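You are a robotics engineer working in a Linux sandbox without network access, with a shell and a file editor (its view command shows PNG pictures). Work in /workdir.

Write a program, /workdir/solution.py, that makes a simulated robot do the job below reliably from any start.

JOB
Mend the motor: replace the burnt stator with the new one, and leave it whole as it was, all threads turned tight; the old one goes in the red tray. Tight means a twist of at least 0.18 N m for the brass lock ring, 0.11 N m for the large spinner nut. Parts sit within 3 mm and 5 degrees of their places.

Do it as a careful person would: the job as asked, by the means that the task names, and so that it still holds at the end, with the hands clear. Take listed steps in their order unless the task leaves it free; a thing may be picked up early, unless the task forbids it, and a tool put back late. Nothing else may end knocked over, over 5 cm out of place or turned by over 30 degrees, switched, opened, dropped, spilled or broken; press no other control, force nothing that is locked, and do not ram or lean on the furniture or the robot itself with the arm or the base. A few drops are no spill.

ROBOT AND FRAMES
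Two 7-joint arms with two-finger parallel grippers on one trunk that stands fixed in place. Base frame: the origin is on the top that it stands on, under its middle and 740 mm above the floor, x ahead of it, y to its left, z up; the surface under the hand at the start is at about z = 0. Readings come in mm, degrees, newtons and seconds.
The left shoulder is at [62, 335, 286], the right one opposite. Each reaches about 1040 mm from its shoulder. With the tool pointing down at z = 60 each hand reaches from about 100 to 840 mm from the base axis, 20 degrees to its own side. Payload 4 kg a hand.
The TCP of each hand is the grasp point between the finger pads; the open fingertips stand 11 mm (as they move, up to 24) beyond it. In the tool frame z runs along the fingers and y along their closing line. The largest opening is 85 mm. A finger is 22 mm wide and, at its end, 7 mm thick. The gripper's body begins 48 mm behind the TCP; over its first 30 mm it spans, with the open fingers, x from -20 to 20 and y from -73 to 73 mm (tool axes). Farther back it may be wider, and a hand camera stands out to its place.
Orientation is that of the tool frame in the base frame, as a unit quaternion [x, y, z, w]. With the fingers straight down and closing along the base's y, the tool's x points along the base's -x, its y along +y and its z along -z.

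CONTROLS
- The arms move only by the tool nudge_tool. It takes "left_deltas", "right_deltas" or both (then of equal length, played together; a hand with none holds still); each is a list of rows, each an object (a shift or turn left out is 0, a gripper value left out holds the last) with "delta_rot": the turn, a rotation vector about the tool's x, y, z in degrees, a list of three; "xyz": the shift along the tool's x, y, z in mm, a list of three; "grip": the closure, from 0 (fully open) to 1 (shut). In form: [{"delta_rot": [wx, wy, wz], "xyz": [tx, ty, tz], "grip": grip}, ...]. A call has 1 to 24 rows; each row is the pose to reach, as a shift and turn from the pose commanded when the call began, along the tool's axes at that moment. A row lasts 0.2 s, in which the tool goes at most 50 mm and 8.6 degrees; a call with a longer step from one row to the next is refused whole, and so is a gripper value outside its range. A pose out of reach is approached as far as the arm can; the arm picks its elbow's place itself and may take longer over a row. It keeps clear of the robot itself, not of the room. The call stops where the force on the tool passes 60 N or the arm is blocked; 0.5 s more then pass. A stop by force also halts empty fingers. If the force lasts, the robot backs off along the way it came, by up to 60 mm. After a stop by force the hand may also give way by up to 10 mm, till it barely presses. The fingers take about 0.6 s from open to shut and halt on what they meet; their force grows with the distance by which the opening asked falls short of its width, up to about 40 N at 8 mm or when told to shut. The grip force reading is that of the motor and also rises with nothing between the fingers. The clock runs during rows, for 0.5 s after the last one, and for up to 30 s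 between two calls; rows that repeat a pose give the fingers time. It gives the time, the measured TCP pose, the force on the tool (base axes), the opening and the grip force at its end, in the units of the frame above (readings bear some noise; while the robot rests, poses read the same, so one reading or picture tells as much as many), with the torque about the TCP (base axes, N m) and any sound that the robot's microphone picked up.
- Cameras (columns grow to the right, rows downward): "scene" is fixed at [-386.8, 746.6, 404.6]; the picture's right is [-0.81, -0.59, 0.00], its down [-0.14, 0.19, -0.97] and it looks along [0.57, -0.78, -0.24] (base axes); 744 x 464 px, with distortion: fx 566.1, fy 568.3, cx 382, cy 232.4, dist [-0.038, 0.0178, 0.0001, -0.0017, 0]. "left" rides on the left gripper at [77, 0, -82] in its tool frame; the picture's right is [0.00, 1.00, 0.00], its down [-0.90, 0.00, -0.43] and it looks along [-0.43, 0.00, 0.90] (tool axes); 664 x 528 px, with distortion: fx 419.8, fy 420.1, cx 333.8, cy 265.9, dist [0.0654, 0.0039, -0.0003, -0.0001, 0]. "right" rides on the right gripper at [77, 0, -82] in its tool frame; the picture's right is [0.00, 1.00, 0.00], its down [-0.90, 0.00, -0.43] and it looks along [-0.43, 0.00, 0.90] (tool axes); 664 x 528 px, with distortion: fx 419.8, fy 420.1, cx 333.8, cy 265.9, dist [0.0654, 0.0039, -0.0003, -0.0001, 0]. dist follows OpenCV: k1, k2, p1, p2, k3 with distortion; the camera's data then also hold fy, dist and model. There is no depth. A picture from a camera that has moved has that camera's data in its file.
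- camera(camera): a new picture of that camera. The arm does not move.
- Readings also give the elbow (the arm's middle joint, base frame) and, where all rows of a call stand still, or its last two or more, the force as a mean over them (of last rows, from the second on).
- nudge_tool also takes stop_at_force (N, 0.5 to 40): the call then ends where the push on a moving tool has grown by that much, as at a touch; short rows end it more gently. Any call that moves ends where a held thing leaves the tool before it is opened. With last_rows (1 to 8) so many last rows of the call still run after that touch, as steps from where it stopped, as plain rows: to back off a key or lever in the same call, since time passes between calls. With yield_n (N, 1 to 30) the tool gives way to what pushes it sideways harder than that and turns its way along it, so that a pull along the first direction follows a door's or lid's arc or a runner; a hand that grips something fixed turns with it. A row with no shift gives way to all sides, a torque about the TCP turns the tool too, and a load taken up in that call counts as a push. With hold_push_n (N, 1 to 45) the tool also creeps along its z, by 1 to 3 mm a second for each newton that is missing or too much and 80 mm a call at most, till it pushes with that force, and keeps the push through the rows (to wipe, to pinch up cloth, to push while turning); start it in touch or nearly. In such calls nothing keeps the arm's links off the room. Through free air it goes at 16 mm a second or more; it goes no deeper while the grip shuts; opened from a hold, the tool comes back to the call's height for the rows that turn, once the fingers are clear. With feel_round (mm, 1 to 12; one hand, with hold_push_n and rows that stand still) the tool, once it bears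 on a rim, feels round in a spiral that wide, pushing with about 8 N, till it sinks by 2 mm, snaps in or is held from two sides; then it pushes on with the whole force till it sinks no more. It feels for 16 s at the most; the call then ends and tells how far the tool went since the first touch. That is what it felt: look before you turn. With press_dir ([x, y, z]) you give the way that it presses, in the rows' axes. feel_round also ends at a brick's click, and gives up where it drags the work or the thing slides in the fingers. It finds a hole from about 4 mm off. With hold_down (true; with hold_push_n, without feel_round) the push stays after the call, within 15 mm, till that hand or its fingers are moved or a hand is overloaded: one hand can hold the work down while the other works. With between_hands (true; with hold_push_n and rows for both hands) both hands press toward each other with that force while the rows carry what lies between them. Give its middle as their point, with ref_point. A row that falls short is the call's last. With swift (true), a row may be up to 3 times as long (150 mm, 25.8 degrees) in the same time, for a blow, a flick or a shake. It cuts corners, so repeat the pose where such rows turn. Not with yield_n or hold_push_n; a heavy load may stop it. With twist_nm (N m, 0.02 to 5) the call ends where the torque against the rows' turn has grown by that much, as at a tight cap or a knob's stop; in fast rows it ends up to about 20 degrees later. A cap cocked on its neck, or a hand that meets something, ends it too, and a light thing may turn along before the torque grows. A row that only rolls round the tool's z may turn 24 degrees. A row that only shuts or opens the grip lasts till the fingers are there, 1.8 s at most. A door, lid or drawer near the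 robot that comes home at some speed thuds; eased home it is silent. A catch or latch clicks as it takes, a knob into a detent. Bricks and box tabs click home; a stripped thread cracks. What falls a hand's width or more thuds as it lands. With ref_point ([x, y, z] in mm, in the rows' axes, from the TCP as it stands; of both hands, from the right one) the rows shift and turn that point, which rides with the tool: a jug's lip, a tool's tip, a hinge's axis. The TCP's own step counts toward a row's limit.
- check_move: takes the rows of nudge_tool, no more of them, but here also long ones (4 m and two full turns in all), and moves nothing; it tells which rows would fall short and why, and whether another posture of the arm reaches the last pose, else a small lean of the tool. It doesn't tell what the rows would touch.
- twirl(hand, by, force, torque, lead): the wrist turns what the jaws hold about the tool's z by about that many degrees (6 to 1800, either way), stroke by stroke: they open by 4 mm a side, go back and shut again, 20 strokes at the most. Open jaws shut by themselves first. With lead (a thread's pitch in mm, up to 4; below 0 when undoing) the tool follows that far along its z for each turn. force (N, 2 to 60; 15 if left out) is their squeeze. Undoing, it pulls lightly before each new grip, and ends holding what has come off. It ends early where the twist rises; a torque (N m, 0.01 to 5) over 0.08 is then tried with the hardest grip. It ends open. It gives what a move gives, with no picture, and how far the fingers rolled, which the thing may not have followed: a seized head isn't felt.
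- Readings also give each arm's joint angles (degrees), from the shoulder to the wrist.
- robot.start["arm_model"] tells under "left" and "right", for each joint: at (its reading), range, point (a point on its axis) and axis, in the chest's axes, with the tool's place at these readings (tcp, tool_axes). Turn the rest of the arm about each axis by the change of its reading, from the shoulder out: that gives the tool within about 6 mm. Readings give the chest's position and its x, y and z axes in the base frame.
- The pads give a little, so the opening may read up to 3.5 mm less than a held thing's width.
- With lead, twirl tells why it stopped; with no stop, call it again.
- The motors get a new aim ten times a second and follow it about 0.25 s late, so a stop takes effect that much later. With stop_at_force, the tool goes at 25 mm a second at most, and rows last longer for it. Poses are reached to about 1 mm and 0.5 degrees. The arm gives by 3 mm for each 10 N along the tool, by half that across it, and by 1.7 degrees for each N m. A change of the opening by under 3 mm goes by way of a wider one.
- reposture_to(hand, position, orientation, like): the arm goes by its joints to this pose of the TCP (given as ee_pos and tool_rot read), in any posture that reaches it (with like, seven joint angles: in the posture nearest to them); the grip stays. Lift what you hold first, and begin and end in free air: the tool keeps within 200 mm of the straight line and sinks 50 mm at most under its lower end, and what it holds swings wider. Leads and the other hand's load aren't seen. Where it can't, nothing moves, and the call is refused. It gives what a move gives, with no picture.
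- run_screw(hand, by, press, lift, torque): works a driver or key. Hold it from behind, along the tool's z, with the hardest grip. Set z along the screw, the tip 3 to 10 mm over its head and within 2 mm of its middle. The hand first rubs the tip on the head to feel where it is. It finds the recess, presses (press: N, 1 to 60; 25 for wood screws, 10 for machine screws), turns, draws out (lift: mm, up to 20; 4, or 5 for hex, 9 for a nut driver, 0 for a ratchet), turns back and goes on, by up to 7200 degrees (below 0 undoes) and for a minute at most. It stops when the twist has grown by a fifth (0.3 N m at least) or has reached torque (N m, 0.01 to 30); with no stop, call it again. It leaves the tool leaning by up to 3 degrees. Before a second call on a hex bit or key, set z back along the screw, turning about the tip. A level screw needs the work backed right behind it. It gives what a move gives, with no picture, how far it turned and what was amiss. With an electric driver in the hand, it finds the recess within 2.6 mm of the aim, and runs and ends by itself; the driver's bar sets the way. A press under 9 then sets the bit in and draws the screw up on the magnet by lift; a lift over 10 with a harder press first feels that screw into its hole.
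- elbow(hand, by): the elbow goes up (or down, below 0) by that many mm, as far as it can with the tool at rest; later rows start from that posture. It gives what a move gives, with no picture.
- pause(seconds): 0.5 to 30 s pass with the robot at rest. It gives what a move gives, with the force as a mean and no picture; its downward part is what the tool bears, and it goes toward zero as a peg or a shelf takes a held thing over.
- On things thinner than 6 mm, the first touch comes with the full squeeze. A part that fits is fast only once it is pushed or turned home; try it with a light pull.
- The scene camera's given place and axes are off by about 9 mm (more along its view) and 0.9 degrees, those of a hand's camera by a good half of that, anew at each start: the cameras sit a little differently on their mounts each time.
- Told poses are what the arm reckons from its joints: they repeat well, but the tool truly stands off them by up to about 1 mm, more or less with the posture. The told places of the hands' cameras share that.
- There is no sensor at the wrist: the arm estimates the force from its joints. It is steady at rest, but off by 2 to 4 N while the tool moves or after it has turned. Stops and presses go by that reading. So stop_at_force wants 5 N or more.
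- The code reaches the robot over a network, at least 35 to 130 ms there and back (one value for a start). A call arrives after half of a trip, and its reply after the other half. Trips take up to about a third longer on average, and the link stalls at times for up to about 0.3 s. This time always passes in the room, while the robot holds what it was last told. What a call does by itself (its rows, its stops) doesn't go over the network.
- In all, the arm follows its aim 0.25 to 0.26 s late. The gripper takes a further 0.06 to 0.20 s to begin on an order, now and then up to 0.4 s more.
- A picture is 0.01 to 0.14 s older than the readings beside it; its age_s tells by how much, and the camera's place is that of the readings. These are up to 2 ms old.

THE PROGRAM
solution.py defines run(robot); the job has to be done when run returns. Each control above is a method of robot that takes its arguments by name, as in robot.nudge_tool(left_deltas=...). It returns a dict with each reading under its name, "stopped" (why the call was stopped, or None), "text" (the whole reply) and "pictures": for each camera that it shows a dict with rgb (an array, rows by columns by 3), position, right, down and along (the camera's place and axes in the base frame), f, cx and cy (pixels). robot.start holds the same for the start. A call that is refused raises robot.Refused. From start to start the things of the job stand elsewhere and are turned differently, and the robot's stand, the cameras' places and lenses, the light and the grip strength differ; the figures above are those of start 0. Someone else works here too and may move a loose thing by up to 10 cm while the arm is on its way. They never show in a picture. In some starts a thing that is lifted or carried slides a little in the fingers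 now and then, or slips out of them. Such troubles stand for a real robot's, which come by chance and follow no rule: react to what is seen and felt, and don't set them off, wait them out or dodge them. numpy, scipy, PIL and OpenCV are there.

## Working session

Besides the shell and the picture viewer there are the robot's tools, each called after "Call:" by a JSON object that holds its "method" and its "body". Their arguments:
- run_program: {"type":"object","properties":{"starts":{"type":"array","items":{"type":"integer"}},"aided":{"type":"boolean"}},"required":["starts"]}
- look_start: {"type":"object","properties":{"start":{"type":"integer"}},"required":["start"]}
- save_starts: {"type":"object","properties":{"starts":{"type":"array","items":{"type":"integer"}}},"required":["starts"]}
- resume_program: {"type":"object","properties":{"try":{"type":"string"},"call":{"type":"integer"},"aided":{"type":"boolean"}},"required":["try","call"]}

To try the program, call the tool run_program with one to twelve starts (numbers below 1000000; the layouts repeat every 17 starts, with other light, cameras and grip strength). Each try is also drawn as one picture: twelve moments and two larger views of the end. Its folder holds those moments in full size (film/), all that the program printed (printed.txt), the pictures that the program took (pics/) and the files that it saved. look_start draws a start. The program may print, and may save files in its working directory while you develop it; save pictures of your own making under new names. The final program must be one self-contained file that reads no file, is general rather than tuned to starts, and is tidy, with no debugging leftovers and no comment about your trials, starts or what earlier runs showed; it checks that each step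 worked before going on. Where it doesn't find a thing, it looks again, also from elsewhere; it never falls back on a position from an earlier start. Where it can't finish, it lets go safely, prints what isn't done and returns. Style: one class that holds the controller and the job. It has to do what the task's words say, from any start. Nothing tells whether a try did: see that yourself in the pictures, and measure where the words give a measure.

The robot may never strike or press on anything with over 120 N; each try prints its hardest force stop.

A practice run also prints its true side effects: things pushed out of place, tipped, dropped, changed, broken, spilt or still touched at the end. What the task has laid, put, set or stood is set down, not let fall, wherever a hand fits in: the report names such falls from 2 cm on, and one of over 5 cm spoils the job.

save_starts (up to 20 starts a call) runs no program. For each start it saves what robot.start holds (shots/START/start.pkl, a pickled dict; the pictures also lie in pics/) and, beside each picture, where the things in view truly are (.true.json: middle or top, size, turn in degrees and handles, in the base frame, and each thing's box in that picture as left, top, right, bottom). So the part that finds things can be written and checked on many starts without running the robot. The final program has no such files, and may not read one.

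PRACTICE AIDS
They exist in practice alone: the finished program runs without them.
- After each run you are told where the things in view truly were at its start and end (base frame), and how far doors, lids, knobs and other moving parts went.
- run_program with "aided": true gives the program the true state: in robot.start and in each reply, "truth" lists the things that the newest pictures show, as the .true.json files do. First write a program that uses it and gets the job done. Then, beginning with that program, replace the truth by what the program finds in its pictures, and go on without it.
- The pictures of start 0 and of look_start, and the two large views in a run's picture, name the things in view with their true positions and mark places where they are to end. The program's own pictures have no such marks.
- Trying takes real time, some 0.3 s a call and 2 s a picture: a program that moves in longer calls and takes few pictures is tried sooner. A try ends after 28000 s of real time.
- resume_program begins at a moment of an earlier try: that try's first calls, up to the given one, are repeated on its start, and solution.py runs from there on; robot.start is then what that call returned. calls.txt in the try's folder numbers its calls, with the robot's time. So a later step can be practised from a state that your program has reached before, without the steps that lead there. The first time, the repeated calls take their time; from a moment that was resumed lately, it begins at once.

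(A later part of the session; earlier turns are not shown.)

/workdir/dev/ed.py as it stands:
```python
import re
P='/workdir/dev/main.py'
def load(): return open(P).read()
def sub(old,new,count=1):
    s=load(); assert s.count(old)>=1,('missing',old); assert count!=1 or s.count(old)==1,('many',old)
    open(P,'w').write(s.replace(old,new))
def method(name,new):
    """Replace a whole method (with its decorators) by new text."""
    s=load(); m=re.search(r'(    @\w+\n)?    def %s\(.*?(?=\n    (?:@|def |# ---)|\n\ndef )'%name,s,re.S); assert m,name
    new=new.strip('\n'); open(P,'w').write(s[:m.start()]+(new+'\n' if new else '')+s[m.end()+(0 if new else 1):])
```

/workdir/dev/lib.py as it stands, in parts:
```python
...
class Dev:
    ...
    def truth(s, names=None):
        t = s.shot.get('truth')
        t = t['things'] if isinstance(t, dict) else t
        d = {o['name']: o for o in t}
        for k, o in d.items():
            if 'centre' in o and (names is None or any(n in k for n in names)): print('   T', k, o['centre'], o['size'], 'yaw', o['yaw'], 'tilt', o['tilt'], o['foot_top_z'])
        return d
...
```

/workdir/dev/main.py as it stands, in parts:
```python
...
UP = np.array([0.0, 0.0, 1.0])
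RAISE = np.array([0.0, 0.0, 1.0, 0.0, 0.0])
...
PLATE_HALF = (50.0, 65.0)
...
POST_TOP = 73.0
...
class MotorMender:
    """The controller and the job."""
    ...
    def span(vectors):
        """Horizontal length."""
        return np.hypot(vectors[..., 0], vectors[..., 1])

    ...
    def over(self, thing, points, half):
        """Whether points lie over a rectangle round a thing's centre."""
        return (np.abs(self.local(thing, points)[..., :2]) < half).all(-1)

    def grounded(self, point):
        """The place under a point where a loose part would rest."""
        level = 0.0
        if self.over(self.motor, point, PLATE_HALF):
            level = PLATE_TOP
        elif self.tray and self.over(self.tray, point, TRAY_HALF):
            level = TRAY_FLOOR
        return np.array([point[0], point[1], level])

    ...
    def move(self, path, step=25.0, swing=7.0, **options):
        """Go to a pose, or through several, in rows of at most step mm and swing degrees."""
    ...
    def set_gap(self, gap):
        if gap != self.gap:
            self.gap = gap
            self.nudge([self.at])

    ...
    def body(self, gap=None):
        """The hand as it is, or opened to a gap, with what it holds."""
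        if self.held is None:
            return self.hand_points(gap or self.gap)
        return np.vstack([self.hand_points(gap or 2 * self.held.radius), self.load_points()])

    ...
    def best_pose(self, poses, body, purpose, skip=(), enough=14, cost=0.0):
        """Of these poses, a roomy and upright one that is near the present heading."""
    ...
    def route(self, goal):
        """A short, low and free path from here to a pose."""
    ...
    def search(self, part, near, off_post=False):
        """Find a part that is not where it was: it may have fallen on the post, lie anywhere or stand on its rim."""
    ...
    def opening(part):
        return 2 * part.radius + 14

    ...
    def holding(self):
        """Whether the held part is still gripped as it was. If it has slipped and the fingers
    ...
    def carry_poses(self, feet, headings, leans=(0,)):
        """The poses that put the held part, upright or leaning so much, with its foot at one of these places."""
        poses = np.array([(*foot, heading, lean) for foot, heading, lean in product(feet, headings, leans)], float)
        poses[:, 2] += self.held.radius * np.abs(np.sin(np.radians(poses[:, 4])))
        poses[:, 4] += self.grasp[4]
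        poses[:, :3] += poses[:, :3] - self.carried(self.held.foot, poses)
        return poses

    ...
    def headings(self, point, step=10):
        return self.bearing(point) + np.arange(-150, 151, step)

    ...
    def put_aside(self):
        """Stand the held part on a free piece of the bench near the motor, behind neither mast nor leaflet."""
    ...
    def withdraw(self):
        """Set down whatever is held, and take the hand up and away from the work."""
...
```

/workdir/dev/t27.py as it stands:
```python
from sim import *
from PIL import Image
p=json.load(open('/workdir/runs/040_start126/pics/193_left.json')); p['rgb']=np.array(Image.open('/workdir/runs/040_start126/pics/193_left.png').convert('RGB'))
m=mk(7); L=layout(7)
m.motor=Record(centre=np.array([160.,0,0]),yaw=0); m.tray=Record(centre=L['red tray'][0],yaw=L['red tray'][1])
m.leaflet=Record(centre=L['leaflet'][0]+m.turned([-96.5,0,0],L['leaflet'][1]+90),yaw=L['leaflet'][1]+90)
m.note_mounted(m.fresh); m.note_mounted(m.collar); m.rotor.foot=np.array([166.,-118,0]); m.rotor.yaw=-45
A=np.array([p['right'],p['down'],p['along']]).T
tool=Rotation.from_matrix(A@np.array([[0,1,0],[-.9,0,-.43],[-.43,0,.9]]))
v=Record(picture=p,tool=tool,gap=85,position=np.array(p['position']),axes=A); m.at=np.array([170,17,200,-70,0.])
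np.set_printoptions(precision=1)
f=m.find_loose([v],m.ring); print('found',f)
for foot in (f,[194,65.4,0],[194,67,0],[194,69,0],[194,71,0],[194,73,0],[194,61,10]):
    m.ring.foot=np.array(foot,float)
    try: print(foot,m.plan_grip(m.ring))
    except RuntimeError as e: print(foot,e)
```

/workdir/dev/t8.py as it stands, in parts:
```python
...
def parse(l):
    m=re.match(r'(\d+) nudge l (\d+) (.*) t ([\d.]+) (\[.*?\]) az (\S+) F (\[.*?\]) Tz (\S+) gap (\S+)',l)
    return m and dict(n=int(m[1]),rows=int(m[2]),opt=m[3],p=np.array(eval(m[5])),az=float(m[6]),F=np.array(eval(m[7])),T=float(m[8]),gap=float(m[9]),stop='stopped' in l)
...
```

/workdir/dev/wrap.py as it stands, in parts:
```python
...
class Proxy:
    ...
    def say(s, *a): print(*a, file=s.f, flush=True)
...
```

```bash
cd /workdir/dev; export OMP_NUM_THREADS=1; python3 - <<'E'
from ed import *
sub('''        """The place under a point where a loose part would rest."""
        level = 0.0
        if self.over(self.motor, point, PLATE_HALF):''','''        """The place under a point where a loose part would rest; one that overlaps the plate rests on it."""
        level = 0.0
        if self.over(self.motor, point, np.add(PLATE_HALF, 8)):''')
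E
python3 t27.py | head -2
cat > e10.py <<'E'

_transfer = MotorMender.transfer
def true_of(s, part):
    return next(((e['centre'], e['tilt']) for n, e in s.robot.truth.items() if part.name in n and 'centre' in e), None)
def drop(s):
    part, g = s.held, s.dice
    if abs(s.grasp[4]) > 3:
        s.put_aside(); return False
    seat = s.motor.centre + UP * (POST_TOP + 8)
    pose = s.best_pose(s.carry_poses([seat], s.headings(seat, 5)), s.body(s.opening(part)), 'x', ['post'])
    path = s.route(pose); r = s.span(path[:, :3] - seat); k = int(np.argmax(r < g.uniform(8, 80)))
    s.move(path[:k + 1], step=18)
    s.set_gap(2 * part.radius + 8); s.move(s.at + 40 * RAISE); s.set_gap(0)
    s.robot.say('DROP', part.name, s.at, 'call', s.robot.n)
    s.holding()
    return True
def recover(s, part):
    n = s.robot.n
    try:
        _transfer(s, part, s.put_aside); s.robot.say('RESULT ok', part.name, s.robot.n - n); return True
    except (RuntimeError, ValueError) as e:
        s.robot.say('RESULT FAIL', part.name, s.robot.n - n, e); s.withdraw(); return False
def transfer(s, part, put):
    if put == s.put_in_tray:
        s.dice = np.random.default_rng(int(abs(s.white[0]) * 1e6))
        s.tray = None
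        live = [s.ring, s.collar, s.fresh]
        for k in range(3):
            for p in list(live):
                _transfer(s, p, lambda: drop(s))
                if not recover(s, p):
                    live.remove(p)
                    if p.foot is None: raise RuntimeError('lost')
        raise RuntimeError('end')
    return _transfer(s, part, put)
MotorMender.transfer = transfer
E
cat main.py e10.py wrap.py > ../solution.py; python3 -c "import ast;ast.parse(open('/workdir/solution.py').read())"
cat > drops.py <<'E'
import glob,re,sys
ok=bad=0
for f in sorted(glob.glob(f'/workdir/runs/{sys.argv[1]}*/log.txt')):
    L=open(f).read().splitlines()
    m=re.search(r"SPOT lock ring pic \d+ exp \[ *(\S+) +(\S+)",'\n'.join(L)); mx,my=(round(float(v),-1) for v in m.groups())
    for i,l in enumerate(L):
        if l.startswith('DROP'):
            name=re.match(r'DROP (.*?) \[',l).group(1); j=next((k for k in range(i,len(L)) if L[k].startswith('RESULT')),len(L)-1)
            t=next((eval(re.search(r'true (.*)',x).group(1)) for x in L[i:j] if f'SPOT {name}' in x and 'true (' in x),None)
            good='RESULT ok' in L[j]; ok+=good; bad+=not good
            n=int(re.search(r' (\d+)',L[j]).group(1))
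            if len(sys.argv)>2 or not good or n>24 or (t and t[3] not in (0,180)):
                print(f.split('/')[-2],'call',l.split()[-1],t and ([t[0][0]-mx,t[0][1]-my,t[0][2]],t[3]),L[j][7:100])
print('ok',ok,'failed',bad)
E
```

```text
found [193.9  63.5  10. ]
[193.9  63.5  10. ] (array([193.9,  63.5,  34.8, -73.3,   0. ]), 40)
```

Call:
{"method": "run_program", "body": {"starts": [0,1,2,3,4,5,6,7,8,9,13,14], "aided": true}}

```text
start 0: the program ran to its end; ended at 675 s after 411 calls; force stops 0; side effects: none; picture: runs/041_start0/film.png
truly, at the start (base frame, mm): long propeller middle [160.0, -100.0, 86.0], turned -75.0 degrees; blue washer middle [160.0, -100.0, 93.0], turned -90.0 degrees; rotor bell middle [160.0, -100.0, 71.0], turned -90.0 degrees; large spinner nut middle [160.0, -100.0, 108.0], turned -90.0 degrees; scrap top [395.0, 269.0, 4.0], turned 138.0 degrees; leaflet middle [382.0, -109.0, 133.0], turned -82.0 degrees; red tray middle [395.0, 269.0, 14.0], turned 138.0 degrees
truly, at the end (base frame, mm): new stator middle [54.0, -134.0, 9.0], turned 75.0 degrees; white spacer collar middle [185.0, -144.0, 13.0], turned 134.0 degrees; long propeller middle [198.0, 26.0, 49.0], turned -75.0 degrees; blue washer middle [198.0, 26.0, 56.0], turned -90.0 degrees; brass lock ring middle [133.0, -231.0, 5.0], turned -166.0 degrees; rotor bell middle [198.0, 26.0, 34.0], turned -90.0 degrees; large spinner nut middle [198.0, 26.0, 71.0], turned -90.0 degrees; burnt stator middle [160.0, -100.0, 48.0], turned -90.0 degrees; scrap top [395.0, 269.0, 4.0], turned 138.0 degrees; leaflet middle [382.0, -109.0, 133.0], turned -82.0 degrees
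Stopped: end. Not done: put the burnt stator in the tray, fit the new stator, fit the collar, fit the lock ring, tighten the lock ring, fit the rotor, tighten the spinner nut.
calls 411 pics 76 cpu 50

start 1: the program ran to its end; ended at 592 s after 349 calls; force stops 0; side effects: none; picture: runs/041_start1/film.png
truly, at the start (base frame, mm): new stator middle [-1.0, -220.0, 9.0], turned 156.0 degrees; long propeller middle [160.0, -100.0, 86.0], turned -75.0 degrees; blue washer middle [160.0, -100.0, 93.0], turned -90.0 degrees; rotor bell middle [160.0, -100.0, 71.0], turned -90.0 degrees; large spinner nut middle [160.0, -100.0, 108.0], turned -90.0 degrees; scrap top [388.0, 253.0, 4.0], turned 149.0 degrees; leaflet middle [327.0, -166.0, 133.0], turned -90.0 degrees; red tray middle [388.0, 253.0, 14.0], turned 149.0 degrees
truly, at the end (base frame, mm): new stator middle [150.0, -57.0, 30.0], turned -139.0 degrees; white spacer collar middle [134.0, -230.0, 3.0], turned -24.0 degrees; long propeller middle [165.0, 57.0, 49.0], turned -73.0 degrees; blue washer middle [165.0, 58.0, 56.0], turned -89.0 degrees; brass lock ring middle [53.0, -150.0, 5.0], turned 43.0 degrees; rotor bell middle [165.0, 57.0, 34.0], turned -89.0 degrees; large spinner nut middle [165.0, 57.0, 71.0], turned -89.0 degrees; burnt stator middle [160.0, -100.0, 48.0], turned -90.0 degrees; leaflet middle [327.0, -166.0, 133.0], turned -90.0 degrees
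Stopped: lost. Not done: put the burnt stator in the tray, fit the new stator, fit the collar, fit the lock ring, tighten the lock ring, fit the rotor, tighten the spinner nut.
calls 349 pics 70 cpu 52

start 2: the program ran to its end; ended at 706 s after 457 calls; force stops 4, the hardest at 60 N; side effects: none; picture: runs/041_start2/film.png
truly, at the start (base frame, mm): new stator middle [233.0, -245.0, 9.0], turned 145.0 degrees; long propeller middle [160.0, -100.0, 86.0], turned -75.0 degrees; blue washer middle [160.0, -100.0, 93.0], turned -90.0 degrees; rotor bell middle [160.0, -100.0, 71.0], turned -90.0 degrees; large spinner nut middle [160.0, -100.0, 108.0], turned -90.0 degrees; scrap top [417.0, 235.0, 4.0], turned 175.0 degrees; leaflet middle [431.0, -95.0, 133.0], turned -95.0 degrees; red tray middle [417.0, 235.0, 14.0], turned 175.0 degrees; orange wire reel middle [530.0, -660.0, 25.0], turned -90.0 degrees
truly, at the end (base frame, mm): 
Stopped: end. Not done: put the burnt stator in the tray, fit the new stator, fit the collar, fit the lock ring, tighten the lock ring, fit the rotor, tighten the spinner nut.
calls 457 pics 81 cpu 49

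start 3: the program ran to its end; ended at 962 s after 573 calls; force stops 0; side effects: none; picture: runs/041_start3/film.png
truly, at the start (base frame, mm): new stator middle [148.0, -181.0, 9.0], turned 175.0 degrees; long propeller middle [160.0, 0.0, 86.0], turned -75.0 degrees; blue washer middle [160.0, 0.0, 93.0], turned -90.0 degrees; brass lock ring middle [160.0, 0.0, 67.0], turned -90.0 degrees; rotor bell middle [160.0, 0.0, 71.0], turned -90.0 degrees; large spinner nut middle [160.0, 0.0, 108.0], turned -90.0 degrees; burnt stator middle [160.0, 0.0, 48.0], turned -90.0 degrees; scrap top [353.0, 284.0, 4.0], turned 175.0 degrees; leaflet middle [422.0, -13.0, 133.0], turned -83.0 degrees; red tray middle [353.0, 284.0, 14.0], turned 175.0 degrees
truly, at the end (base frame, mm): new stator middle [181.0, -31.0, 30.0], turned -173.0 degrees; white spacer collar middle [223.0, -3.0, 3.0], turned -12.0 degrees; long propeller middle [262.0, -70.0, 49.0], turned -75.0 degrees; blue washer middle [262.0, -70.0, 56.0], turned -90.0 degrees; brass lock ring middle [229.0, 122.0, 5.0], turned -31.0 degrees; rotor bell middle [262.0, -70.0, 34.0], turned -90.0 degrees; large spinner nut middle [262.0, -70.0, 71.0], turned -90.0 degrees; burnt stator middle [160.0, 1.0, 48.0], turned -91.0 degrees; scrap top [353.0, 284.0, 4.0], turned 175.0 degrees; leaflet middle [422.0, -13.0, 133.0], turned -83.0 degrees; red tray middle [353.0, 284.0, 14.0], turned 175.0 degrees
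Stopped: end. Not done: put the burnt stator in the tray, fit the new stator, fit the collar, fit the lock ring, tighten the lock ring, fit the rotor, tighten the spinner nut.
calls 573 pics 125 cpu 96

start 4: the program ran to its end; ended at 324 s after 181 calls; force stops 4, the hardest at 62 N; side effects: none; picture: runs/041_start4/film.png
truly, at the start (base frame, mm): new stator middle [36.0, -190.0, 9.0], turned -73.0 degrees; long propeller middle [160.0, 0.0, 86.0], turned -75.0 degrees; blue washer middle [160.0, 0.0, 93.0], turned -90.0 degrees; rotor bell middle [160.0, 0.0, 71.0], turned -90.0 degrees; large spinner nut middle [160.0, 0.0, 108.0], turned -90.0 degrees; scrap top [405.0, 252.0, 4.0], turned 139.0 degrees; leaflet middle [443.0, -114.0, 133.0], turned -84.0 degrees; red tray middle [405.0, 252.0, 14.0], turned 139.0 degrees
truly, at the end (base frame, mm): new stator middle [36.0, -190.0, 9.0], turned -73.0 degrees; white spacer collar middle [230.0, 122.0, 3.0], turned -90.0 degrees; long propeller middle [277.0, -23.0, 49.0], turned -75.0 degrees; blue washer middle [277.0, -23.0, 56.0], turned -90.0 degrees; brass lock ring middle [141.0, -35.0, 15.0], turned -39.0 degrees; rotor bell middle [277.0, -23.0, 34.0], turned -90.0 degrees; large spinner nut middle [277.0, -23.0, 71.0], turned -90.0 degrees; burnt stator middle [160.0, 0.0, 48.0], turned -89.0 degrees; leaflet middle [443.0, -114.0, 133.0], turned -84.0 degrees
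Stopped: lost. Not done: put the burnt stator in the tray, fit the new stator, fit the collar, fit the lock ring, tighten the lock ring, fit the rotor, tighten the spinner nut.
calls 181 pics 30 cpu 32

start 5: the program ran to its end; ended at 720 s after 461 calls; force stops 0; side effects: none; picture: runs/041_start5/film.png
truly, at the start (base frame, mm): new stator middle [214.0, -268.0, 9.0], turned 24.0 degrees; long propeller middle [160.0, -100.0, 86.0], turned -75.0 degrees; blue washer middle [160.0, -100.0, 93.0], turned -90.0 degrees; rotor bell middle [160.0, -100.0, 71.0], turned -90.0 degrees; large spinner nut middle [160.0, -100.0, 108.0], turned -90.0 degrees; scrap top [417.0, 265.0, 4.0], turned 134.0 degrees; leaflet middle [408.0, -210.0, 133.0], turned -98.0 degrees
truly, at the end (base frame, mm): new stator middle [198.0, 27.0, 9.0], turned -88.0 degrees; white spacer collar middle [156.0, 50.0, 3.0], turned 23.0 degrees; long propeller middle [53.0, -150.0, 49.0], turned -16.0 degrees; brass lock ring middle [263.0, -102.0, 5.0], turned 151.0 degrees; large spinner nut middle [53.0, -150.0, 71.0], turned -30.0 degrees; burnt stator middle [160.0, -100.0, 48.0], turned -91.0 degrees; scrap top [417.0, 265.0, 4.0], turned 134.0 degrees; leaflet middle [408.0, -210.0, 133.0], turned -98.0 degrees; red tray middle [417.0, 265.0, 14.0], turned 134.0 degrees
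Stopped: end. Not done: put the burnt stator in the tray, fit the new stator, fit the collar, fit the lock ring, tighten the lock ring, fit the rotor, tighten the spinner nut.
calls 461 pics 90 cpu 59

start 6: the program ran to its end; ended at 914 s after 577 calls; force stops 0; side effects: ms stator on the floor; picture: runs/041_start6/film.png
truly, at the start (base frame, mm): new stator middle [85.0, -239.0, 9.0], turned -104.0 degrees; long propeller middle [110.0, -50.0, 86.0], turned -75.0 degrees; blue washer middle [110.0, -50.0, 93.0], turned -90.0 degrees; rotor bell middle [110.0, -50.0, 71.0], turned -90.0 degrees; large spinner nut middle [110.0, -50.0, 108.0], turned -90.0 degrees; scrap top [331.0, 305.0, 4.0], turned 139.0 degrees; leaflet middle [403.0, -47.0, 133.0], turned -73.0 degrees; orange wire reel middle [480.0, -610.0, 25.0], turned -90.0 degrees; red tray middle [331.0, 305.0, 14.0], turned 139.0 degrees
truly, at the end (base frame, mm): white spacer collar middle [169.0, -76.0, 9.0], turned -57.0 degrees; long propeller middle [12.0, -73.0, 19.0], turned -134.0 degrees; brass lock ring middle [88.0, -100.0, 15.0], turned -22.0 degrees; rotor bell middle [21.0, -83.0, 25.0], turned -107.0 degrees; large spinner nut middle [-2.0, -58.0, 10.0], turned -107.0 degrees; burnt stator middle [110.0, -50.0, 48.0], turned -96.0 degrees; scrap top [331.0, 305.0, 4.0], turned 139.0 degrees; leaflet middle [403.0, -47.0, 133.0], turned -73.0 degrees
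Stopped: lost. Not done: put the burnt stator in the tray, fit the new stator, fit the collar, fit the lock ring, tighten the lock ring, fit the rotor, tighten the spinner nut.
calls 577 pics 109 cpu 73

start 7: the program ran to its end; ended at 630 s after 382 calls; force stops 0; side effects: none; picture: runs/041_start7/film.png
truly, at the start (base frame, mm): new stator middle [21.0, -212.0, 9.0], turned 48.0 degrees; long propeller middle [160.0, 0.0, 86.0], turned -75.0 degrees; blue washer middle [160.0, 0.0, 93.0], turned -90.0 degrees; rotor bell middle [160.0, 0.0, 71.0], turned -90.0 degrees; large spinner nut middle [160.0, 0.0, 108.0], turned -90.0 degrees; scrap top [438.0, 409.0, 4.0], turned -162.0 degrees; leaflet middle [370.0, 14.0, 133.0], turned -96.0 degrees; red tray middle [438.0, 409.0, 14.0], turned -162.0 degrees
truly, at the end (base frame, mm): new stator middle [74.0, -17.0, 9.0], turned 163.0 degrees; white spacer collar middle [25.0, -53.0, 3.0], turned 156.0 degrees; long propeller middle [166.0, -116.0, 49.0], turned -36.0 degrees; blue washer middle [166.0, -116.0, 56.0], turned -53.0 degrees; brass lock ring middle [214.0, 107.0, 5.0], turned 70.0 degrees; rotor bell middle [166.0, -116.0, 34.0], turned -54.0 degrees; large spinner nut middle [166.0, -116.0, 71.0], turned -54.0 degrees; burnt stator middle [160.0, 0.0, 48.0], turned -90.0 degrees; leaflet middle [370.0, 14.0, 133.0], turned -96.0 degrees
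Stopped: end. Not done: put the burnt stator in the tray, fit the new stator, fit the collar, fit the lock ring, tighten the lock ring, fit the rotor, tighten the spinner nut.
calls 382 pics 79 cpu 62

start 8: the program ran to its end; ended at 1167 s after 684 calls; force stops 0; side effects: none; picture: runs/041_start8/film.png
truly, at the start (base frame, mm): new stator middle [119.0, -231.0, 9.0], turned -96.0 degrees; long propeller middle [160.0, 0.0, 86.0], turned -75.0 degrees; brass lock ring middle [160.0, 0.0, 67.0], turned -90.0 degrees; rotor bell middle [160.0, 0.0, 71.0], turned -90.0 degrees; large spinner nut middle [160.0, 0.0, 108.0], turned -90.0 degrees; burnt stator middle [160.0, 0.0, 48.0], turned -90.0 degrees; scrap top [358.0, 402.0, 4.0], turned 176.0 degrees; leaflet middle [397.0, -32.0, 133.0], turned -93.0 degrees; red tray middle [358.0, 402.0, 14.0], turned 176.0 degrees
truly, at the end (base frame, mm): new stator middle [101.0, -137.0, 37.0], turned 20.0 degrees; white spacer collar middle [49.0, -206.0, 12.0], turned -111.0 degrees; long propeller middle [183.0, -117.0, 49.0], turned -29.0 degrees; blue washer middle [183.0, -117.0, 56.0], turned -45.0 degrees; brass lock ring middle [231.0, 123.0, 5.0], turned 17.0 degrees; rotor bell middle [183.0, -117.0, 34.0], turned -60.0 degrees; large spinner nut middle [183.0, -117.0, 71.0], turned -60.0 degrees; burnt stator middle [100.0, -135.0, 9.0], turned -179.0 degrees; leaflet middle [397.0, -32.0, 133.0], turned -93.0 degrees
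Stopped: lost. Not done: put the burnt stator in the tray, fit the new stator, fit the collar, fit the lock ring, tighten the lock ring, fit the rotor, tighten the spinner nut.
calls 684 pics 179 cpu 138

start 9: the program ran to its end; ended at 1064 s after 656 calls; force stops 0; side effects: none; picture: runs/041_start9/film.png
truly, at the start (base frame, mm): new stator middle [-6.0, -244.0, 9.0], turned -9.0 degrees; long propeller middle [110.0, 50.0, 86.0], turned -75.0 degrees; blue washer middle [110.0, 50.0, 93.0], turned -90.0 degrees; rotor bell middle [110.0, 50.0, 71.0], turned -90.0 degrees; large spinner nut middle [110.0, 50.0, 108.0], turned -90.0 degrees; scrap top [382.0, 353.0, 4.0], turned 131.0 degrees; leaflet middle [355.0, 14.0, 133.0], turned -96.0 degrees; red tray middle [382.0, 353.0, 14.0], turned 131.0 degrees; purple stock bin middle [450.0, 630.0, 35.0], turned -86.0 degrees
truly, at the end (base frame, mm): new stator middle [244.0, 11.0, 19.0], turned -6.0 degrees; white spacer collar middle [129.0, -7.0, 22.0], turned -112.0 degrees; long propeller middle [149.0, -116.0, 19.0], turned -74.0 degrees; blue washer middle [142.0, -118.0, 16.0], turned -24.0 degrees; rotor bell middle [162.0, -113.0, 25.0], turned -12.0 degrees; large spinner nut middle [129.0, -121.0, 10.0], turned -12.0 degrees; burnt stator middle [101.0, -134.0, 9.0], turned -11.0 degrees
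Stopped: end. Not done: put the burnt stator in the tray, fit the new stator, fit the collar, fit the lock ring, tighten the lock ring, fit the rotor, tighten the spinner nut.
calls 656 pics 126 cpu 87

start 13: the program ran to its end; ended at 592 s after 345 calls; force stops 0; side effects: none; picture: runs/041_start13/film.png
truly, at the start (base frame, mm): new stator middle [28.0, -232.0, 9.0], turned -111.0 degrees; long propeller middle [60.0, -100.0, 86.0], turned -75.0 degrees; rotor bell middle [60.0, -100.0, 71.0], turned -90.0 degrees; large spinner nut middle [60.0, -100.0, 108.0], turned -90.0 degrees; scrap top [294.0, 279.0, 4.0], turned 143.0 degrees; leaflet middle [264.0, -121.0, 133.0], turned -94.0 degrees
truly, at the end (base frame, mm): new stator middle [154.0, -26.0, 9.0], turned 26.0 degrees; white spacer collar middle [119.0, -215.0, 3.0], turned 168.0 degrees; long propeller middle [134.0, 74.0, 49.0], turned -87.0 degrees; blue washer middle [134.0, 74.0, 56.0], turned -102.0 degrees; brass lock ring middle [81.0, -141.0, 15.0], turned -7.0 degrees; rotor bell middle [134.0, 74.0, 34.0], turned -102.0 degrees; large spinner nut middle [134.0, 74.0, 71.0], turned -102.0 degrees; burnt stator middle [60.0, -100.0, 48.0], turned -90.0 degrees; scrap top [294.0, 279.0, 4.0], turned 143.0 degrees; leaflet middle [264.0, -121.0, 133.0], turned -94.0 degrees
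Stopped: end. Not done: put the burnt stator in the tray, fit the new stator, fit the collar, fit the lock ring, tighten the lock ring, fit the rotor, tighten the spinner nut.
calls 345 pics 57 cpu 42

start 14: the program ran to its end; ended at 409 s after 237 calls; force stops 0; side effects: none; picture: runs/041_start14/film.png
truly, at the start (base frame, mm): new stator middle [7.0, -202.0, 9.0], turned -58.0 degrees; long propeller middle [160.0, -200.0, 86.0], turned -75.0 degrees; rotor bell middle [160.0, -200.0, 71.0], turned -90.0 degrees; large spinner nut middle [160.0, -200.0, 108.0], turned -90.0 degrees; scrap top [409.0, 228.0, 4.0], turned 148.0 degrees; leaflet middle [435.0, -173.0, 133.0], turned -87.0 degrees; orange wire reel middle [530.0, -760.0, 25.0], turned -90.0 degrees
truly, at the end (base frame, mm): new stator middle [262.0, -37.0, 9.0], turned -12.0 degrees; white spacer collar middle [54.0, -150.0, 3.0], turned -72.0 degrees; long propeller middle [278.0, -197.0, 49.0], turned -75.0 degrees; blue washer middle [278.0, -197.0, 56.0], turned -90.0 degrees; brass lock ring middle [264.0, -118.0, 5.0], turned -9.0 degrees; rotor bell middle [278.0, -197.0, 34.0], turned -90.0 degrees; large spinner nut middle [278.0, -197.0, 71.0], turned -90.0 degrees; burnt stator middle [160.0, -200.0, 48.0], turned -90.0 degrees; scrap top [409.0, 228.0, 4.0], turned 148.0 degrees; leaflet middle [435.0, -173.0, 133.0], turned -87.0 degrees
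Stopped: there is no room to grip the lock ring. Not done: put the burnt stator in the tray, fit the new stator, fit the collar, fit the lock ring, tighten the lock ring, fit the rotor, tighten the spinner nut.
calls 237 pics 46 cpu 38
```

```bash
cd /workdir/dev; cp main.py ../solution.py; python3 drops.py 041 all
```

```text
041_start0 call 109 ([-38.0, -30.0, 15.0], 180) ok lock ring 17
041_start0 call 138 ([25.0, -44.0, 13.0], 180) FAIL collar 85 the collar could not be brought to its place
041_start0 call 236 ([-90.0, -30.0, 20.0], 90) ok new stator 57
041_start0 call 305 ([16.0, -76.0, 10.0], 152) ok lock ring 17
041_start0 call 334 ([-49.0, -13.0, 19.0], 0) ok new stator 17
041_start0 call 363 ([-79.0, -15.0, 5.0], 0) ok lock ring 18
041_start0 call 393 ([-91.0, -17.0, 9.0], 180) ok new stator 17
041_start1 call 111 ([-64.0, -19.0, 5.0], 180) ok lock ring 17
041_start1 call 140 ([-34.0, -23.0, 13.0], 180) ok collar 19
041_start1 call 172 ([-57.0, -40.0, 17.0], 26) ok new stator 27
041_start1 call 212 ([-84.0, -20.0, 5.0], 0) ok lock ring 17
041_start1 call 241 ([0.0, -128.0, 3.0], 0) ok collar 19
041_start1 call 273 ([-10.0, 43.0, 30.0], 90) FAIL new stator 74 the new stator was not found
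041_start13 call 115 ([23.0, -39.0, 15.0], 0) FAIL lock ring 82 the lock ring could not be brought to its place
041_start13 call 213 ([92.0, -31.0, 3.0], 180) ok collar 36
041_start13 call 278 ([94.0, 74.0, 9.0], 0) FAIL new stator 4 there is no room to grip the new stator
041_start13 call 295 ([50.0, -137.0, 3.0], 180) ok collar 21
041_start13 call 327 ([89.0, -26.0, 3.0], 0) ok collar 17
041_start14 call 113 ([10.0, 52.0, 15.0], 0) ok lock ring 17
041_start14 call 142 ([-43.0, 91.0, 3.0], 180) ok collar 17
041_start14 call 171 ([-77.0, 89.0, 20.0], 90) ok new stator 56
041_start2 call 137 ([-47.0, -22.0, 15.0], 0) ok lock ring 17
041_start2 call 167 ([25.0, -21.0, 13.0], 0) ok collar 20
041_start2 call 199 ([94.0, -2.0, 9.0], 0) ok new stator 31
041_start2 call 243 ([-34.0, -16.0, 15.0], 0) ok lock ring 17
041_start2 call 272 ([12.0, -32.0, 13.0], 0) FAIL collar 92 the collar could not be brought to its place
041_start2 call 377 ([107.0, -5.0, 9.0], 0) ok new stator 17
041_start2 call 407 ([-79.0, 1.0, 5.0], 0) ok lock ring 18
041_start2 call 438 ([80.0, -29.0, 9.0], 180) ok new stator 18
041_start3 call 111 ([26.0, 46.0, 15.0], 0) ok lock ring 19
041_start3 call 143 ([56.0, -3.0, 9.0], 35) FAIL collar 21 there is no room to grip the collar
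041_start3 call 177 ([21.0, -31.0, 30.0], 90) FAIL new stator 316 the arm was stopped on its way
041_start3 call 510 ([82.0, 54.0, 5.0], 180) ok lock ring 33
041_start3 call 554 ([29.0, 51.0, 15.0], 180) ok lock ring 18
041_start4 call 126 ([-8.0, -33.0, 22.0], 90) FAIL lock ring 48 the arm was stopped on its way
041_start5 call 109 ([68.0, 0.0, 5.0], 0) ok lock ring 18
041_start5 call 153 ([74.0, 32.0, 3.0], 180) ok collar 18
041_start5 call 184 ([54.0, -76.0, 15.0], 159) ok new stator 17
041_start5 call 213 ([21.0, -32.0, 15.0], 180) ok lock ring 61
041_start5 call 286 ([-3.0, 132.0, 3.0], 180) ok collar 17
041_start5 call 315 None ok new stator 42
041_start5 call 369 None ok lock ring 17
041_start5 call 398 None FAIL collar 28 there is no room to grip the collar
041_start5 call 441 ([34.0, 31.0, 19.0], 180) ok new stator 19
041_start6 call 132 ([-24.0, -34.0, 15.0], 0) FAIL lock ring 96 the lock ring could not be brought to its place
041_start6 call 241 ([25.0, -48.0, 13.0], 0) ok collar 17
041_start6 call 283 ([77.0, -42.0, 9.0], 180) ok new stator 18
041_start6 call 314 ([15.0, -35.0, 18.0], 155) FAIL collar 77 the collar could not be brought to its place
041_start6 call 404 ([105.0, -76.0, 9.0], 0) ok new stator 36
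041_start6 call 460 ([-2169.0, -2028.0, -720.0], 90) FAIL new stator 115 the new stator was not found
041_start7 call 111 ([22.0, 45.0, 15.0], 0) ok lock ring 17
041_start7 call 141 ([-63.0, -29.0, 12.0], 90) FAIL collar 28 there is no room to grip the collar
041_start7 call 184 ([-36.0, -31.0, 19.0], 180) ok new stator 20
041_start7 call 218 None ok lock ring 17
041_start7 call 248 ([-36.0, -48.0, 19.0], 0) ok new stator 18
041_start7 call 280 ([85.0, 124.0, 12.0], 90) ok lock ring 58
041_start7 call 352 ([-86.0, -17.0, 9.0], 0) FAIL new stator 28 there is no room to grip the new stator
041_start8 call 113 ([23.0, 40.0, 15.0], 0) ok lock ring 17
041_start8 call 143 ([-111.0, -206.0, 12.0], 90) FAIL collar 28 there is no room to grip the collar
041_start8 call 185 ([-80.0, -95.0, 20.0], 90) FAIL new stator 497 the new stator could not be brought to its place
041_start9 call 138 ([76.0, 17.0, 5.0], 0) ok lock ring 19
041_start9 call 170 ([36.0, -97.0, 3.0], 180) ok collar 17
041_start9 call 214 ([105.0, -47.0, 9.0], 180) ok new stator 19
041_start9 call 246 ([39.0, 10.0, 15.0], 0) ok lock ring 18
041_start9 call 277 ([27.0, -114.0, 3.0], 180) ok collar 19
041_start9 call 309 ([71.0, 4.0, 9.0], 0) ok new stator 34
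041_start9 call 357 ([65.0, 25.0, 5.0], 0) ok lock ring 19
041_start9 call 389 ([19.0, -56.0, 22.0], 90) FAIL collar 49 there is no room to grip the collar
041_start9 call 454 ([134.0, -39.0, 19.0], 90) FAIL new stator 200 the new stator could not be brought to its place
ok 51 failed 18
```

```bash
cd /workdir/dev; cat > seg2.py <<'E'
import sys,re
run,call=sys.argv[1:3]; n=int(sys.argv[3]) if len(sys.argv)>3 else 30
L=open(f'/workdir/runs/{run}/log.txt').read().splitlines()
i=next(k for k,l in enumerate(L) if l.startswith('DROP') and l.endswith(' '+call)); out=[]
for l in L[i:]:
    if l.startswith('RESULT'): out.append(l); break
    if re.match(r'\d+ ',l):
        m=re.match(r'(\d+) (\w+) .*? t [\d.]+ (\[.*?\]) az (\S+) F (\[.*?\]).*gap (\S+) gf \S+ q \[.*?\](.*)',l)
        if m and (m[7].strip() and 'stop' in m[7].lower() or 'reach' in (m[7] if m else '')): out.append(f'{m[1]} {m[3]} F{m[5]} gap {m[6]} {m[7][:50]}')
        elif m and ' l 1 ' in l and float(m[6])<84: out.append(f'{m[1]} gap {m[6]}')
    elif 'SPOT' in l:
        if 'd None' in l and (not re.search(r'reach (14|10|8) ',l)): continue
        out.append(re.sub(r' +',' ',re.sub(r"SPOT [a-z ]+ pic|'|\.0\b|, yaw.*",'',l.replace("'",''))))
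    elif l.startswith(('< best','< find_as','> tip','> put_','> search','DROP')): out.append(re.sub(r' +',' ',l))
print('==',run); print(' | '.join(out[:n]))
E
for a in "0 138 16" "13 115 14" "2 272 30" "6 132 16" "6 314 20" "3 143 14" "4 126 24" "1 273 44"; do set -- $a; python3 seg2.py 041_start$1 $2 $3; done
```

```text
== 041_start0
DROP collar [ 166.5 -108.6 142.6 -76.5 -0. ] call 138 | > search collar  | < best_pose [ 166.5 -108.6 200. -76.3 0. ] |  21 exp [ 185.3 -183.1 0. ] reach 251 d [-1. 40.1] true ([185, -144, 13], 10, tilt, 180 |  21 exp [ 184.3 -143. 10. ] reach 10 d [-0.1 -1.3] true ([185, -144, 13], 10, tilt, 180 | < best_pose [ 184.3 -144.3 34.8 -65.3 0. ] | 143 gap 39.3 |  22 exp [ 184.3 -144.3 10. ] reach 14 d [ 0.3 -0.3] true ([185, -144, 13], 10, tilt, 180 | 147 [184.0, -145.2, 42.4] F[0.1, 1.6, 1.8] gap 39.3  stopped in row 6 (left hand): the force on the to | 148 [181.9, -146.1, 42.0] F[1.5, 1.5, 2.1] gap 39.3  stopped in row 5 (left hand): the force on the to | < best_pose [ 184.6 -144.6 34.8 -65.3 0. ] |  23 exp [ 184.6 -144.6 10. ] reach 14 d [0.1 0.4] true ([185, -144, 13], 10, tilt, 180 | 153 [181.5, -146.3, 42.0] F[-0.1, 3.2, -0.3] gap 39.3  stopped in row 6 (left hand): the force on the to | 155 gap 0.0 | 156 gap 38.9 | < best_pose [ 184.7 -144.2 34.8 -65.2 0. ]
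== 041_start13
DROP lock ring [ 82.8 -140. 128.7 -53.7 0. ] call 115 | > search lock ring  | < best_pose [ 82.8 -140. 200. -87.2 0. ] |  15 exp [ 85.8 -215. 0. ] reach 252 d [-4.8 78.9] true ([83, -139, 15], 10, tilt, 0 |  15 exp [ 81. -136.2 10. ] reach 10 d [ 0.4 -3. ] true ([83, -139, 15], 10, tilt, 0 | < best_pose [ 81.4 -139.1 34.8 -57.4 0. ] | 120 gap 39.6 |  16 exp [ 81.4 -139.1 10. ] reach 14 d [ 0.6 -0.1] true ([83, -139, 15], 10, tilt, 0 | 124 [79.7, -140.3, 42.4] F[0.6, -0.2, 1.3] gap 40.0  stopped in row 7 (left hand): the force on the to | 126 gap 0.0 | 127 gap 40.0 | < best_pose [ 82. -139.3 34.8 -57.3 0. ] |  17 exp [ 82. -139.3 10. ] reach 14 d [-2.2 -0.8] true ([80, -140, 15], 10, tilt, 0 | 132 [76.7, -141.8, 42.1] F[-1.3, 0.5, 2.5] gap 40.0  stopped in row 7 (left hand): the force on the to
== 041_start2
DROP collar [ 165. -127.9 135.9 -69.8 0. ] call 272 | > search collar  | < best_pose [ 165. -127.9 200. -77.1 0. ] |  48 exp [ 182.4 -202.7 0. ] reach 252 d [-10.3 73.3] true ([172, -132, 13], 10, tilt, 0 |  48 exp [ 172.1 -129.3 10. ] reach 10 d [ 0. -2.5] true ([172, -132, 13], 10, tilt, 0 | < best_pose [ 172.2 -131.8 34.8 -66.3 0. ] | 277 gap 39.1 |  49 exp [ 172.2 -131.8 10. ] reach 14 d [-0.2 -0.1] true ([172, -132, 13], 10, tilt, 0 | 281 [171.5, -132.8, 42.0] F[0.3, -0.8, 1.0] gap 39.1  stopped in row 6 (left hand): the force on the to | 282 [169.8, -132.6, 41.7] F[0.5, 1.3, 3.1] gap 39.1  stopped in row 4 (left hand): the force on the to | < best_pose [ 171.9 -131.9 34.8 -66.4 0. ] |  50 exp [ 171.9 -131.9 10. ] reach 14 d [0. 0.3] true ([172, -132, 13], 10, tilt, 0 | 287 [169.2, -132.9, 41.7] F[1.7, 1.4, 1.2] gap 39.1  stopped in row 6 (left hand): the force on the to | 288 [166.8, -133.6, 41.3] F[0.5, 1.4, 2.5] gap 39.1  stopped in row 4 (left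 hand): the force on the to | < best_pose [ 172. -131.6 34.8 -66.4 0. ] |  51 exp [ 172. -131.6 10. ] reach 14 d [ 0.1 -0.3] true ([172, -132, 13], 10, tilt, 0 | 293 [166.4, -134.5, 41.4] F[0.7, 0.7, 1.7] gap 39.1  stopped in row 6 (left hand): the force on the to | 295 gap 0.0 | 296 gap 38.8 | < best_pose [ 172. -131.9 34.8 -66.4 0. ] |  52 exp [ 172. -131.9 10. ] reach 14 d [ 0.3 -0.1] true ([172, -132, 13], 10, tilt, 0 | 301 [166.6, -134.3, 41.4] F[0.5, 1.4, 1.5] gap 38.8  stopped in row 6 (left hand): the force on the to | 303 [163.3, -136.0, 43.7] F[-1.4, -0.8, 1.9] gap 1.7  stops so far: 1, the hardest at 60 N stopped in r | 304 [163.8, -136.1, 43.3] F[-0.7, -1.3, -0.1] gap 38.8  stops so far: 1, the hardest at 60 N | 305 [172.8, -131.8, 120.0] F[-0.5, -1.7, 0.0] gap 38.8  stops so far: 1, the hardest at 60 N | < best_pose [ 172.3 -132. 34.8 -66.3 0. ] | 306 [172.7, -131.8, 119.7] F[-0.3, -1.8, -0.1] gap 38.8  stops so far: 1, the hardest at 60 N |  53 exp [ 172.3 -132. 10. ] reach 14 d [-0.1 0. ] true ([172, -132, 13], 10, tilt, 0 | 308 [173.2, -131.7, 44.6] F[-0.4, -1.7, 0.4] gap 38.8  stops so far: 1, the hardest at 60 N | 309 [172.0, -132.4, 42.1] F[1.5, 1.3, 1.3] gap 38.8  stops so far: 1, the hardest at 60 N stopped in r
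== 041_start6
DROP lock ring [ 85.8 -82.4 138.6 -91.3 0. ] call 132 | > search lock ring  | < best_pose [ 85.8 -82.4 200. -86.4 0. ] |  15 exp [ 90.8 -158.8 0. ] reach 252 d [-4.9 77.1] true ([86, -84, 15], 10, tilt, 0 |  15 exp [ 85.9 -81.7 10. ] reach 10 d [-0. -2.6] true ([86, -84, 15], 10, tilt, 0 | < best_pose [ 83.5 -87.6 36.3 -126.4 -10. ] | 137 gap 40.3 |  16 exp [ 85.9 -84.3 10. ] reach 14 d [-0.4 0.3] true ([86, -84, 15], 10, tilt, 0 | 141 [83.6, -89.0, 43.3] F[-2.6, 0.7, 1.5] gap 40.3  stopped in row 7 (left hand): the force on the to | 142 [87.5, -91.4, 42.2] F[-0.3, 0.5, 1.9] gap 40.9  stopped in row 4 (left hand): the force on the to | 144 gap 0.0 | 145 gap 40.0 | < best_pose [ 83. -87.3 36.3 -126.5 -10. ] |  17 exp [ 85.5 -84. 10. ] reach 14 d [ 1.6 -1.3] true ([87, -85, 15], 10, tilt, 0 | 150 [89.2, -92.6, 42.6] F[-0.7, 0.8, 1.8] gap 40.0  stopped in row 7 (left hand): the force on the to | 152 gap 0.0
== 041_start6
DROP collar [ 95.5 -77.4 144. -88.5 0.1] call 314 | > search collar  | < best_pose [ 95.5 -77.4 200. -85. 0. ] |  49 exp [ 102.6 -153.7 0. ] reach 251 d [24.5 72.7] true ([125, -85, 18], 8, tilt, 155 |  49 exp [127. -81. 10.] reach 10 d [-1.3 -3. ] true ([125, -85, 18], 8, tilt, 155 | < best_pose [125.7 -84. 34.8 -76. 0. ] | 319 gap 33.1 |  50 exp [125.7 -84. 10. ] reach 14 d [-0.7 0.3] true ([125, -85, 18], 8, tilt, 155 | 323 [124.9, -84.0, 43.6] F[-0.2, 1.4, 0.9] gap 33.1  stopped in row 5 (left hand): the force on the to | 324 [124.5, -83.9, 43.4] F[0.6, 0.3, -0.7] gap 33.1  stopped in row 4 (left hand): the force on the to | < best_pose [125. -83.7 34.8 -71.1 0. ] |  51 exp [125. -83.7 10. ] reach 14 d [-0.3 -0.1] true ([125, -85, 18], 8, tilt, 155 | 329 [124.0, -83.8, 43.2] F[0.0, -1.3, 1.7] gap 33.1  stopped in row 5 (left hand): the force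 on the to | 330 [124.2, -83.8, 43.2] F[0.4, 1.7, 2.5] gap 33.1  stopped in row 4 (left hand): the force on the to | < best_pose [124.7 -83.8 34.8 -71.1 0. ] |  52 exp [124.7 -83.8 10. ] reach 14 d [-0.3 -0. ] true ([125, -85, 18], 8, tilt, 155 | 335 [123.6, -83.8, 43.2] F[-0.4, -0.4, -0.8] gap 33.1  stopped in row 5 (left hand): the force on the to | 336 [124.2, -83.7, 43.3] F[1.9, 1.6, 4.0] gap 33.1  stopped in row 4 (left hand): the force on the to | < best_pose [124.4 -83.8 34.8 -71.1 0. ] |  53 exp [124.4 -83.8 10. ] reach 14 d [ 0.3 -0.3] true ([125, -85, 18], 8, tilt, 155
== 041_start3
DROP collar [161.7 -17.2 142.5 -73.5 0.1] call 143 | > search collar  | < best_pose [161.7 -17.2 200. -73.7 0. ] | < best_pose [161.7 -17.2 200. 16.3 0. ] |  22 exp [235.2 4.7 0. ] reach 251 d [-17.8 -6.6] true ([216, -3, 9], -2, tilt, 35 |  22 exp [217.4 -1.9 10. ] reach 10 d [0.1 0.3] true ([216, -3, 9], -2, tilt, 35 | < best_pose [207.6 -3.4 35.7 10.4 5. ] | 150 gap 33.1 |  23 exp [217.5 -1.6 10. ] reach 14 d [1.8 0.2] true ([216, -3, 9], -2, tilt, 35 | 155 gap 0.0 | 156 gap 38.9 | < best_pose [209.6 -4.1 35.7 15.7 5. ] | 158 gap 32.8 |  24 exp [219.3 -1.4 10. ] reach 14 d None true ([223, -3, 3], 0, tilt, 0
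== 041_start4
DROP lock ring [159.7 -44.6 130.6 -72.9 0. ] call 126 | > search lock ring  | < best_pose [159.7 -44.6 200. -75.1 0. ] | < best_pose [159.7 -44.6 200. 14.9 0. ] | < best_pose [ 159.7 -44.6 280. -155.1 0. ] | < find_askew [156. -37. 10.] | < best_pose [161. -45.7 35.6 -60.4 -5. ] | 155 gap 33.6 | 159 [161.3, -46.3, 120.7] F[-2.5, 0.4, -1.2] gap 33.6  left hand out of reach, approached as far as the  | 163 gap 23.1 |  29 exp [156. -37. 10.] reach 8 d [0.3 2.7] true ([152, -33, 22], 5, tilt, 90 | > put_aside | < best_pose [ 168.3 -127.8 25.7 -60.4 -5.3] | 166 [159.2, -52.3, 37.1] F[-1.4, 1.6, -0.5] gap 23.5  stops so far: 1 stopped in row 6 (left hand): the | 167 [159.4, -48.9, 38.1] F[-0.4, -0.6, -2.0] gap 23.1  stops so far: 2, the hardest at 62 N stopped in r | 168 [159.6, -49.1, 38.1] F[-1.4, -0.8, -0.6] gap 23.1  left hand out of reach, approached as far as the  | 169 [159.7, -53.5, 38.6] F[0.6, 0.2, -0.6] gap 23.5  stops so far: 3, the hardest at 62 N stopped in r | 170 [160.0, -50.2, 39.6] F[0.3, 0.6, -0.9] gap 23.1  stops so far: 4, the hardest at 62 N stopped in r | 171 [160.0, -50.2, 39.5] F[-0.7, 0.9, 0.1] gap 23.1  left hand out of reach, approached as far as the  | 172 [159.8, -53.4, 39.6] F[0.1, 0.6, -1.3] gap 23.1  stops so far: 5, the hardest at 62 N stopped in r | 173 [160.0, -50.0, 40.4] F[0.3, -0.2, -2.6] gap 23.1  stops so far: 6, the hardest at 62 N stopped in r | 174 [160.0, -50.1, 40.4] F[-0.5, -1.8, -0.8] gap 23.1  left hand out of reach, approached as far as the  | RESULT FAIL lock ring 48 the arm was stopped on its way
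== 041_start1
DROP new stator [178.7 -46.1 145.3 -65.4 0. ] call 273 | > search new stator  | < best_pose [178.7 -46.1 200. -72.5 0. ] | < best_pose [178.7 -46.1 200. 17.5 0. ] | < best_pose [ 178.7 -46.1 280. -152.5 0. ] | < find_askew [-84. -58. 0.] | < best_pose [-84.1 -72.4 26.2 -90.3 -40. ] | 302 gap 54.4 | 307 [56.2, -73.2, 175.5] F[0.8, -0.8, 1.9] gap 54.4  left hand out of reach, approached as far as the  | 313 gap 0.0 | 314 gap 54.1 | < best_pose [-84.1 -72.4 26.2 -90.3 -40. ] |  59 exp [-84. -58. 0.] reach 14 d None true ([150, -57, 30], 4, tilt, 90 | > search new stator  | < best_pose [ 2.3 -108.5 240. -210.3 0. ] | < best_pose [ 2.3 -108.5 240. -210.3 0. ] | < best_pose [ 14.4 -76. 320. -190.3 0. ] | RESULT FAIL new stator 74 the new stator was not found
```

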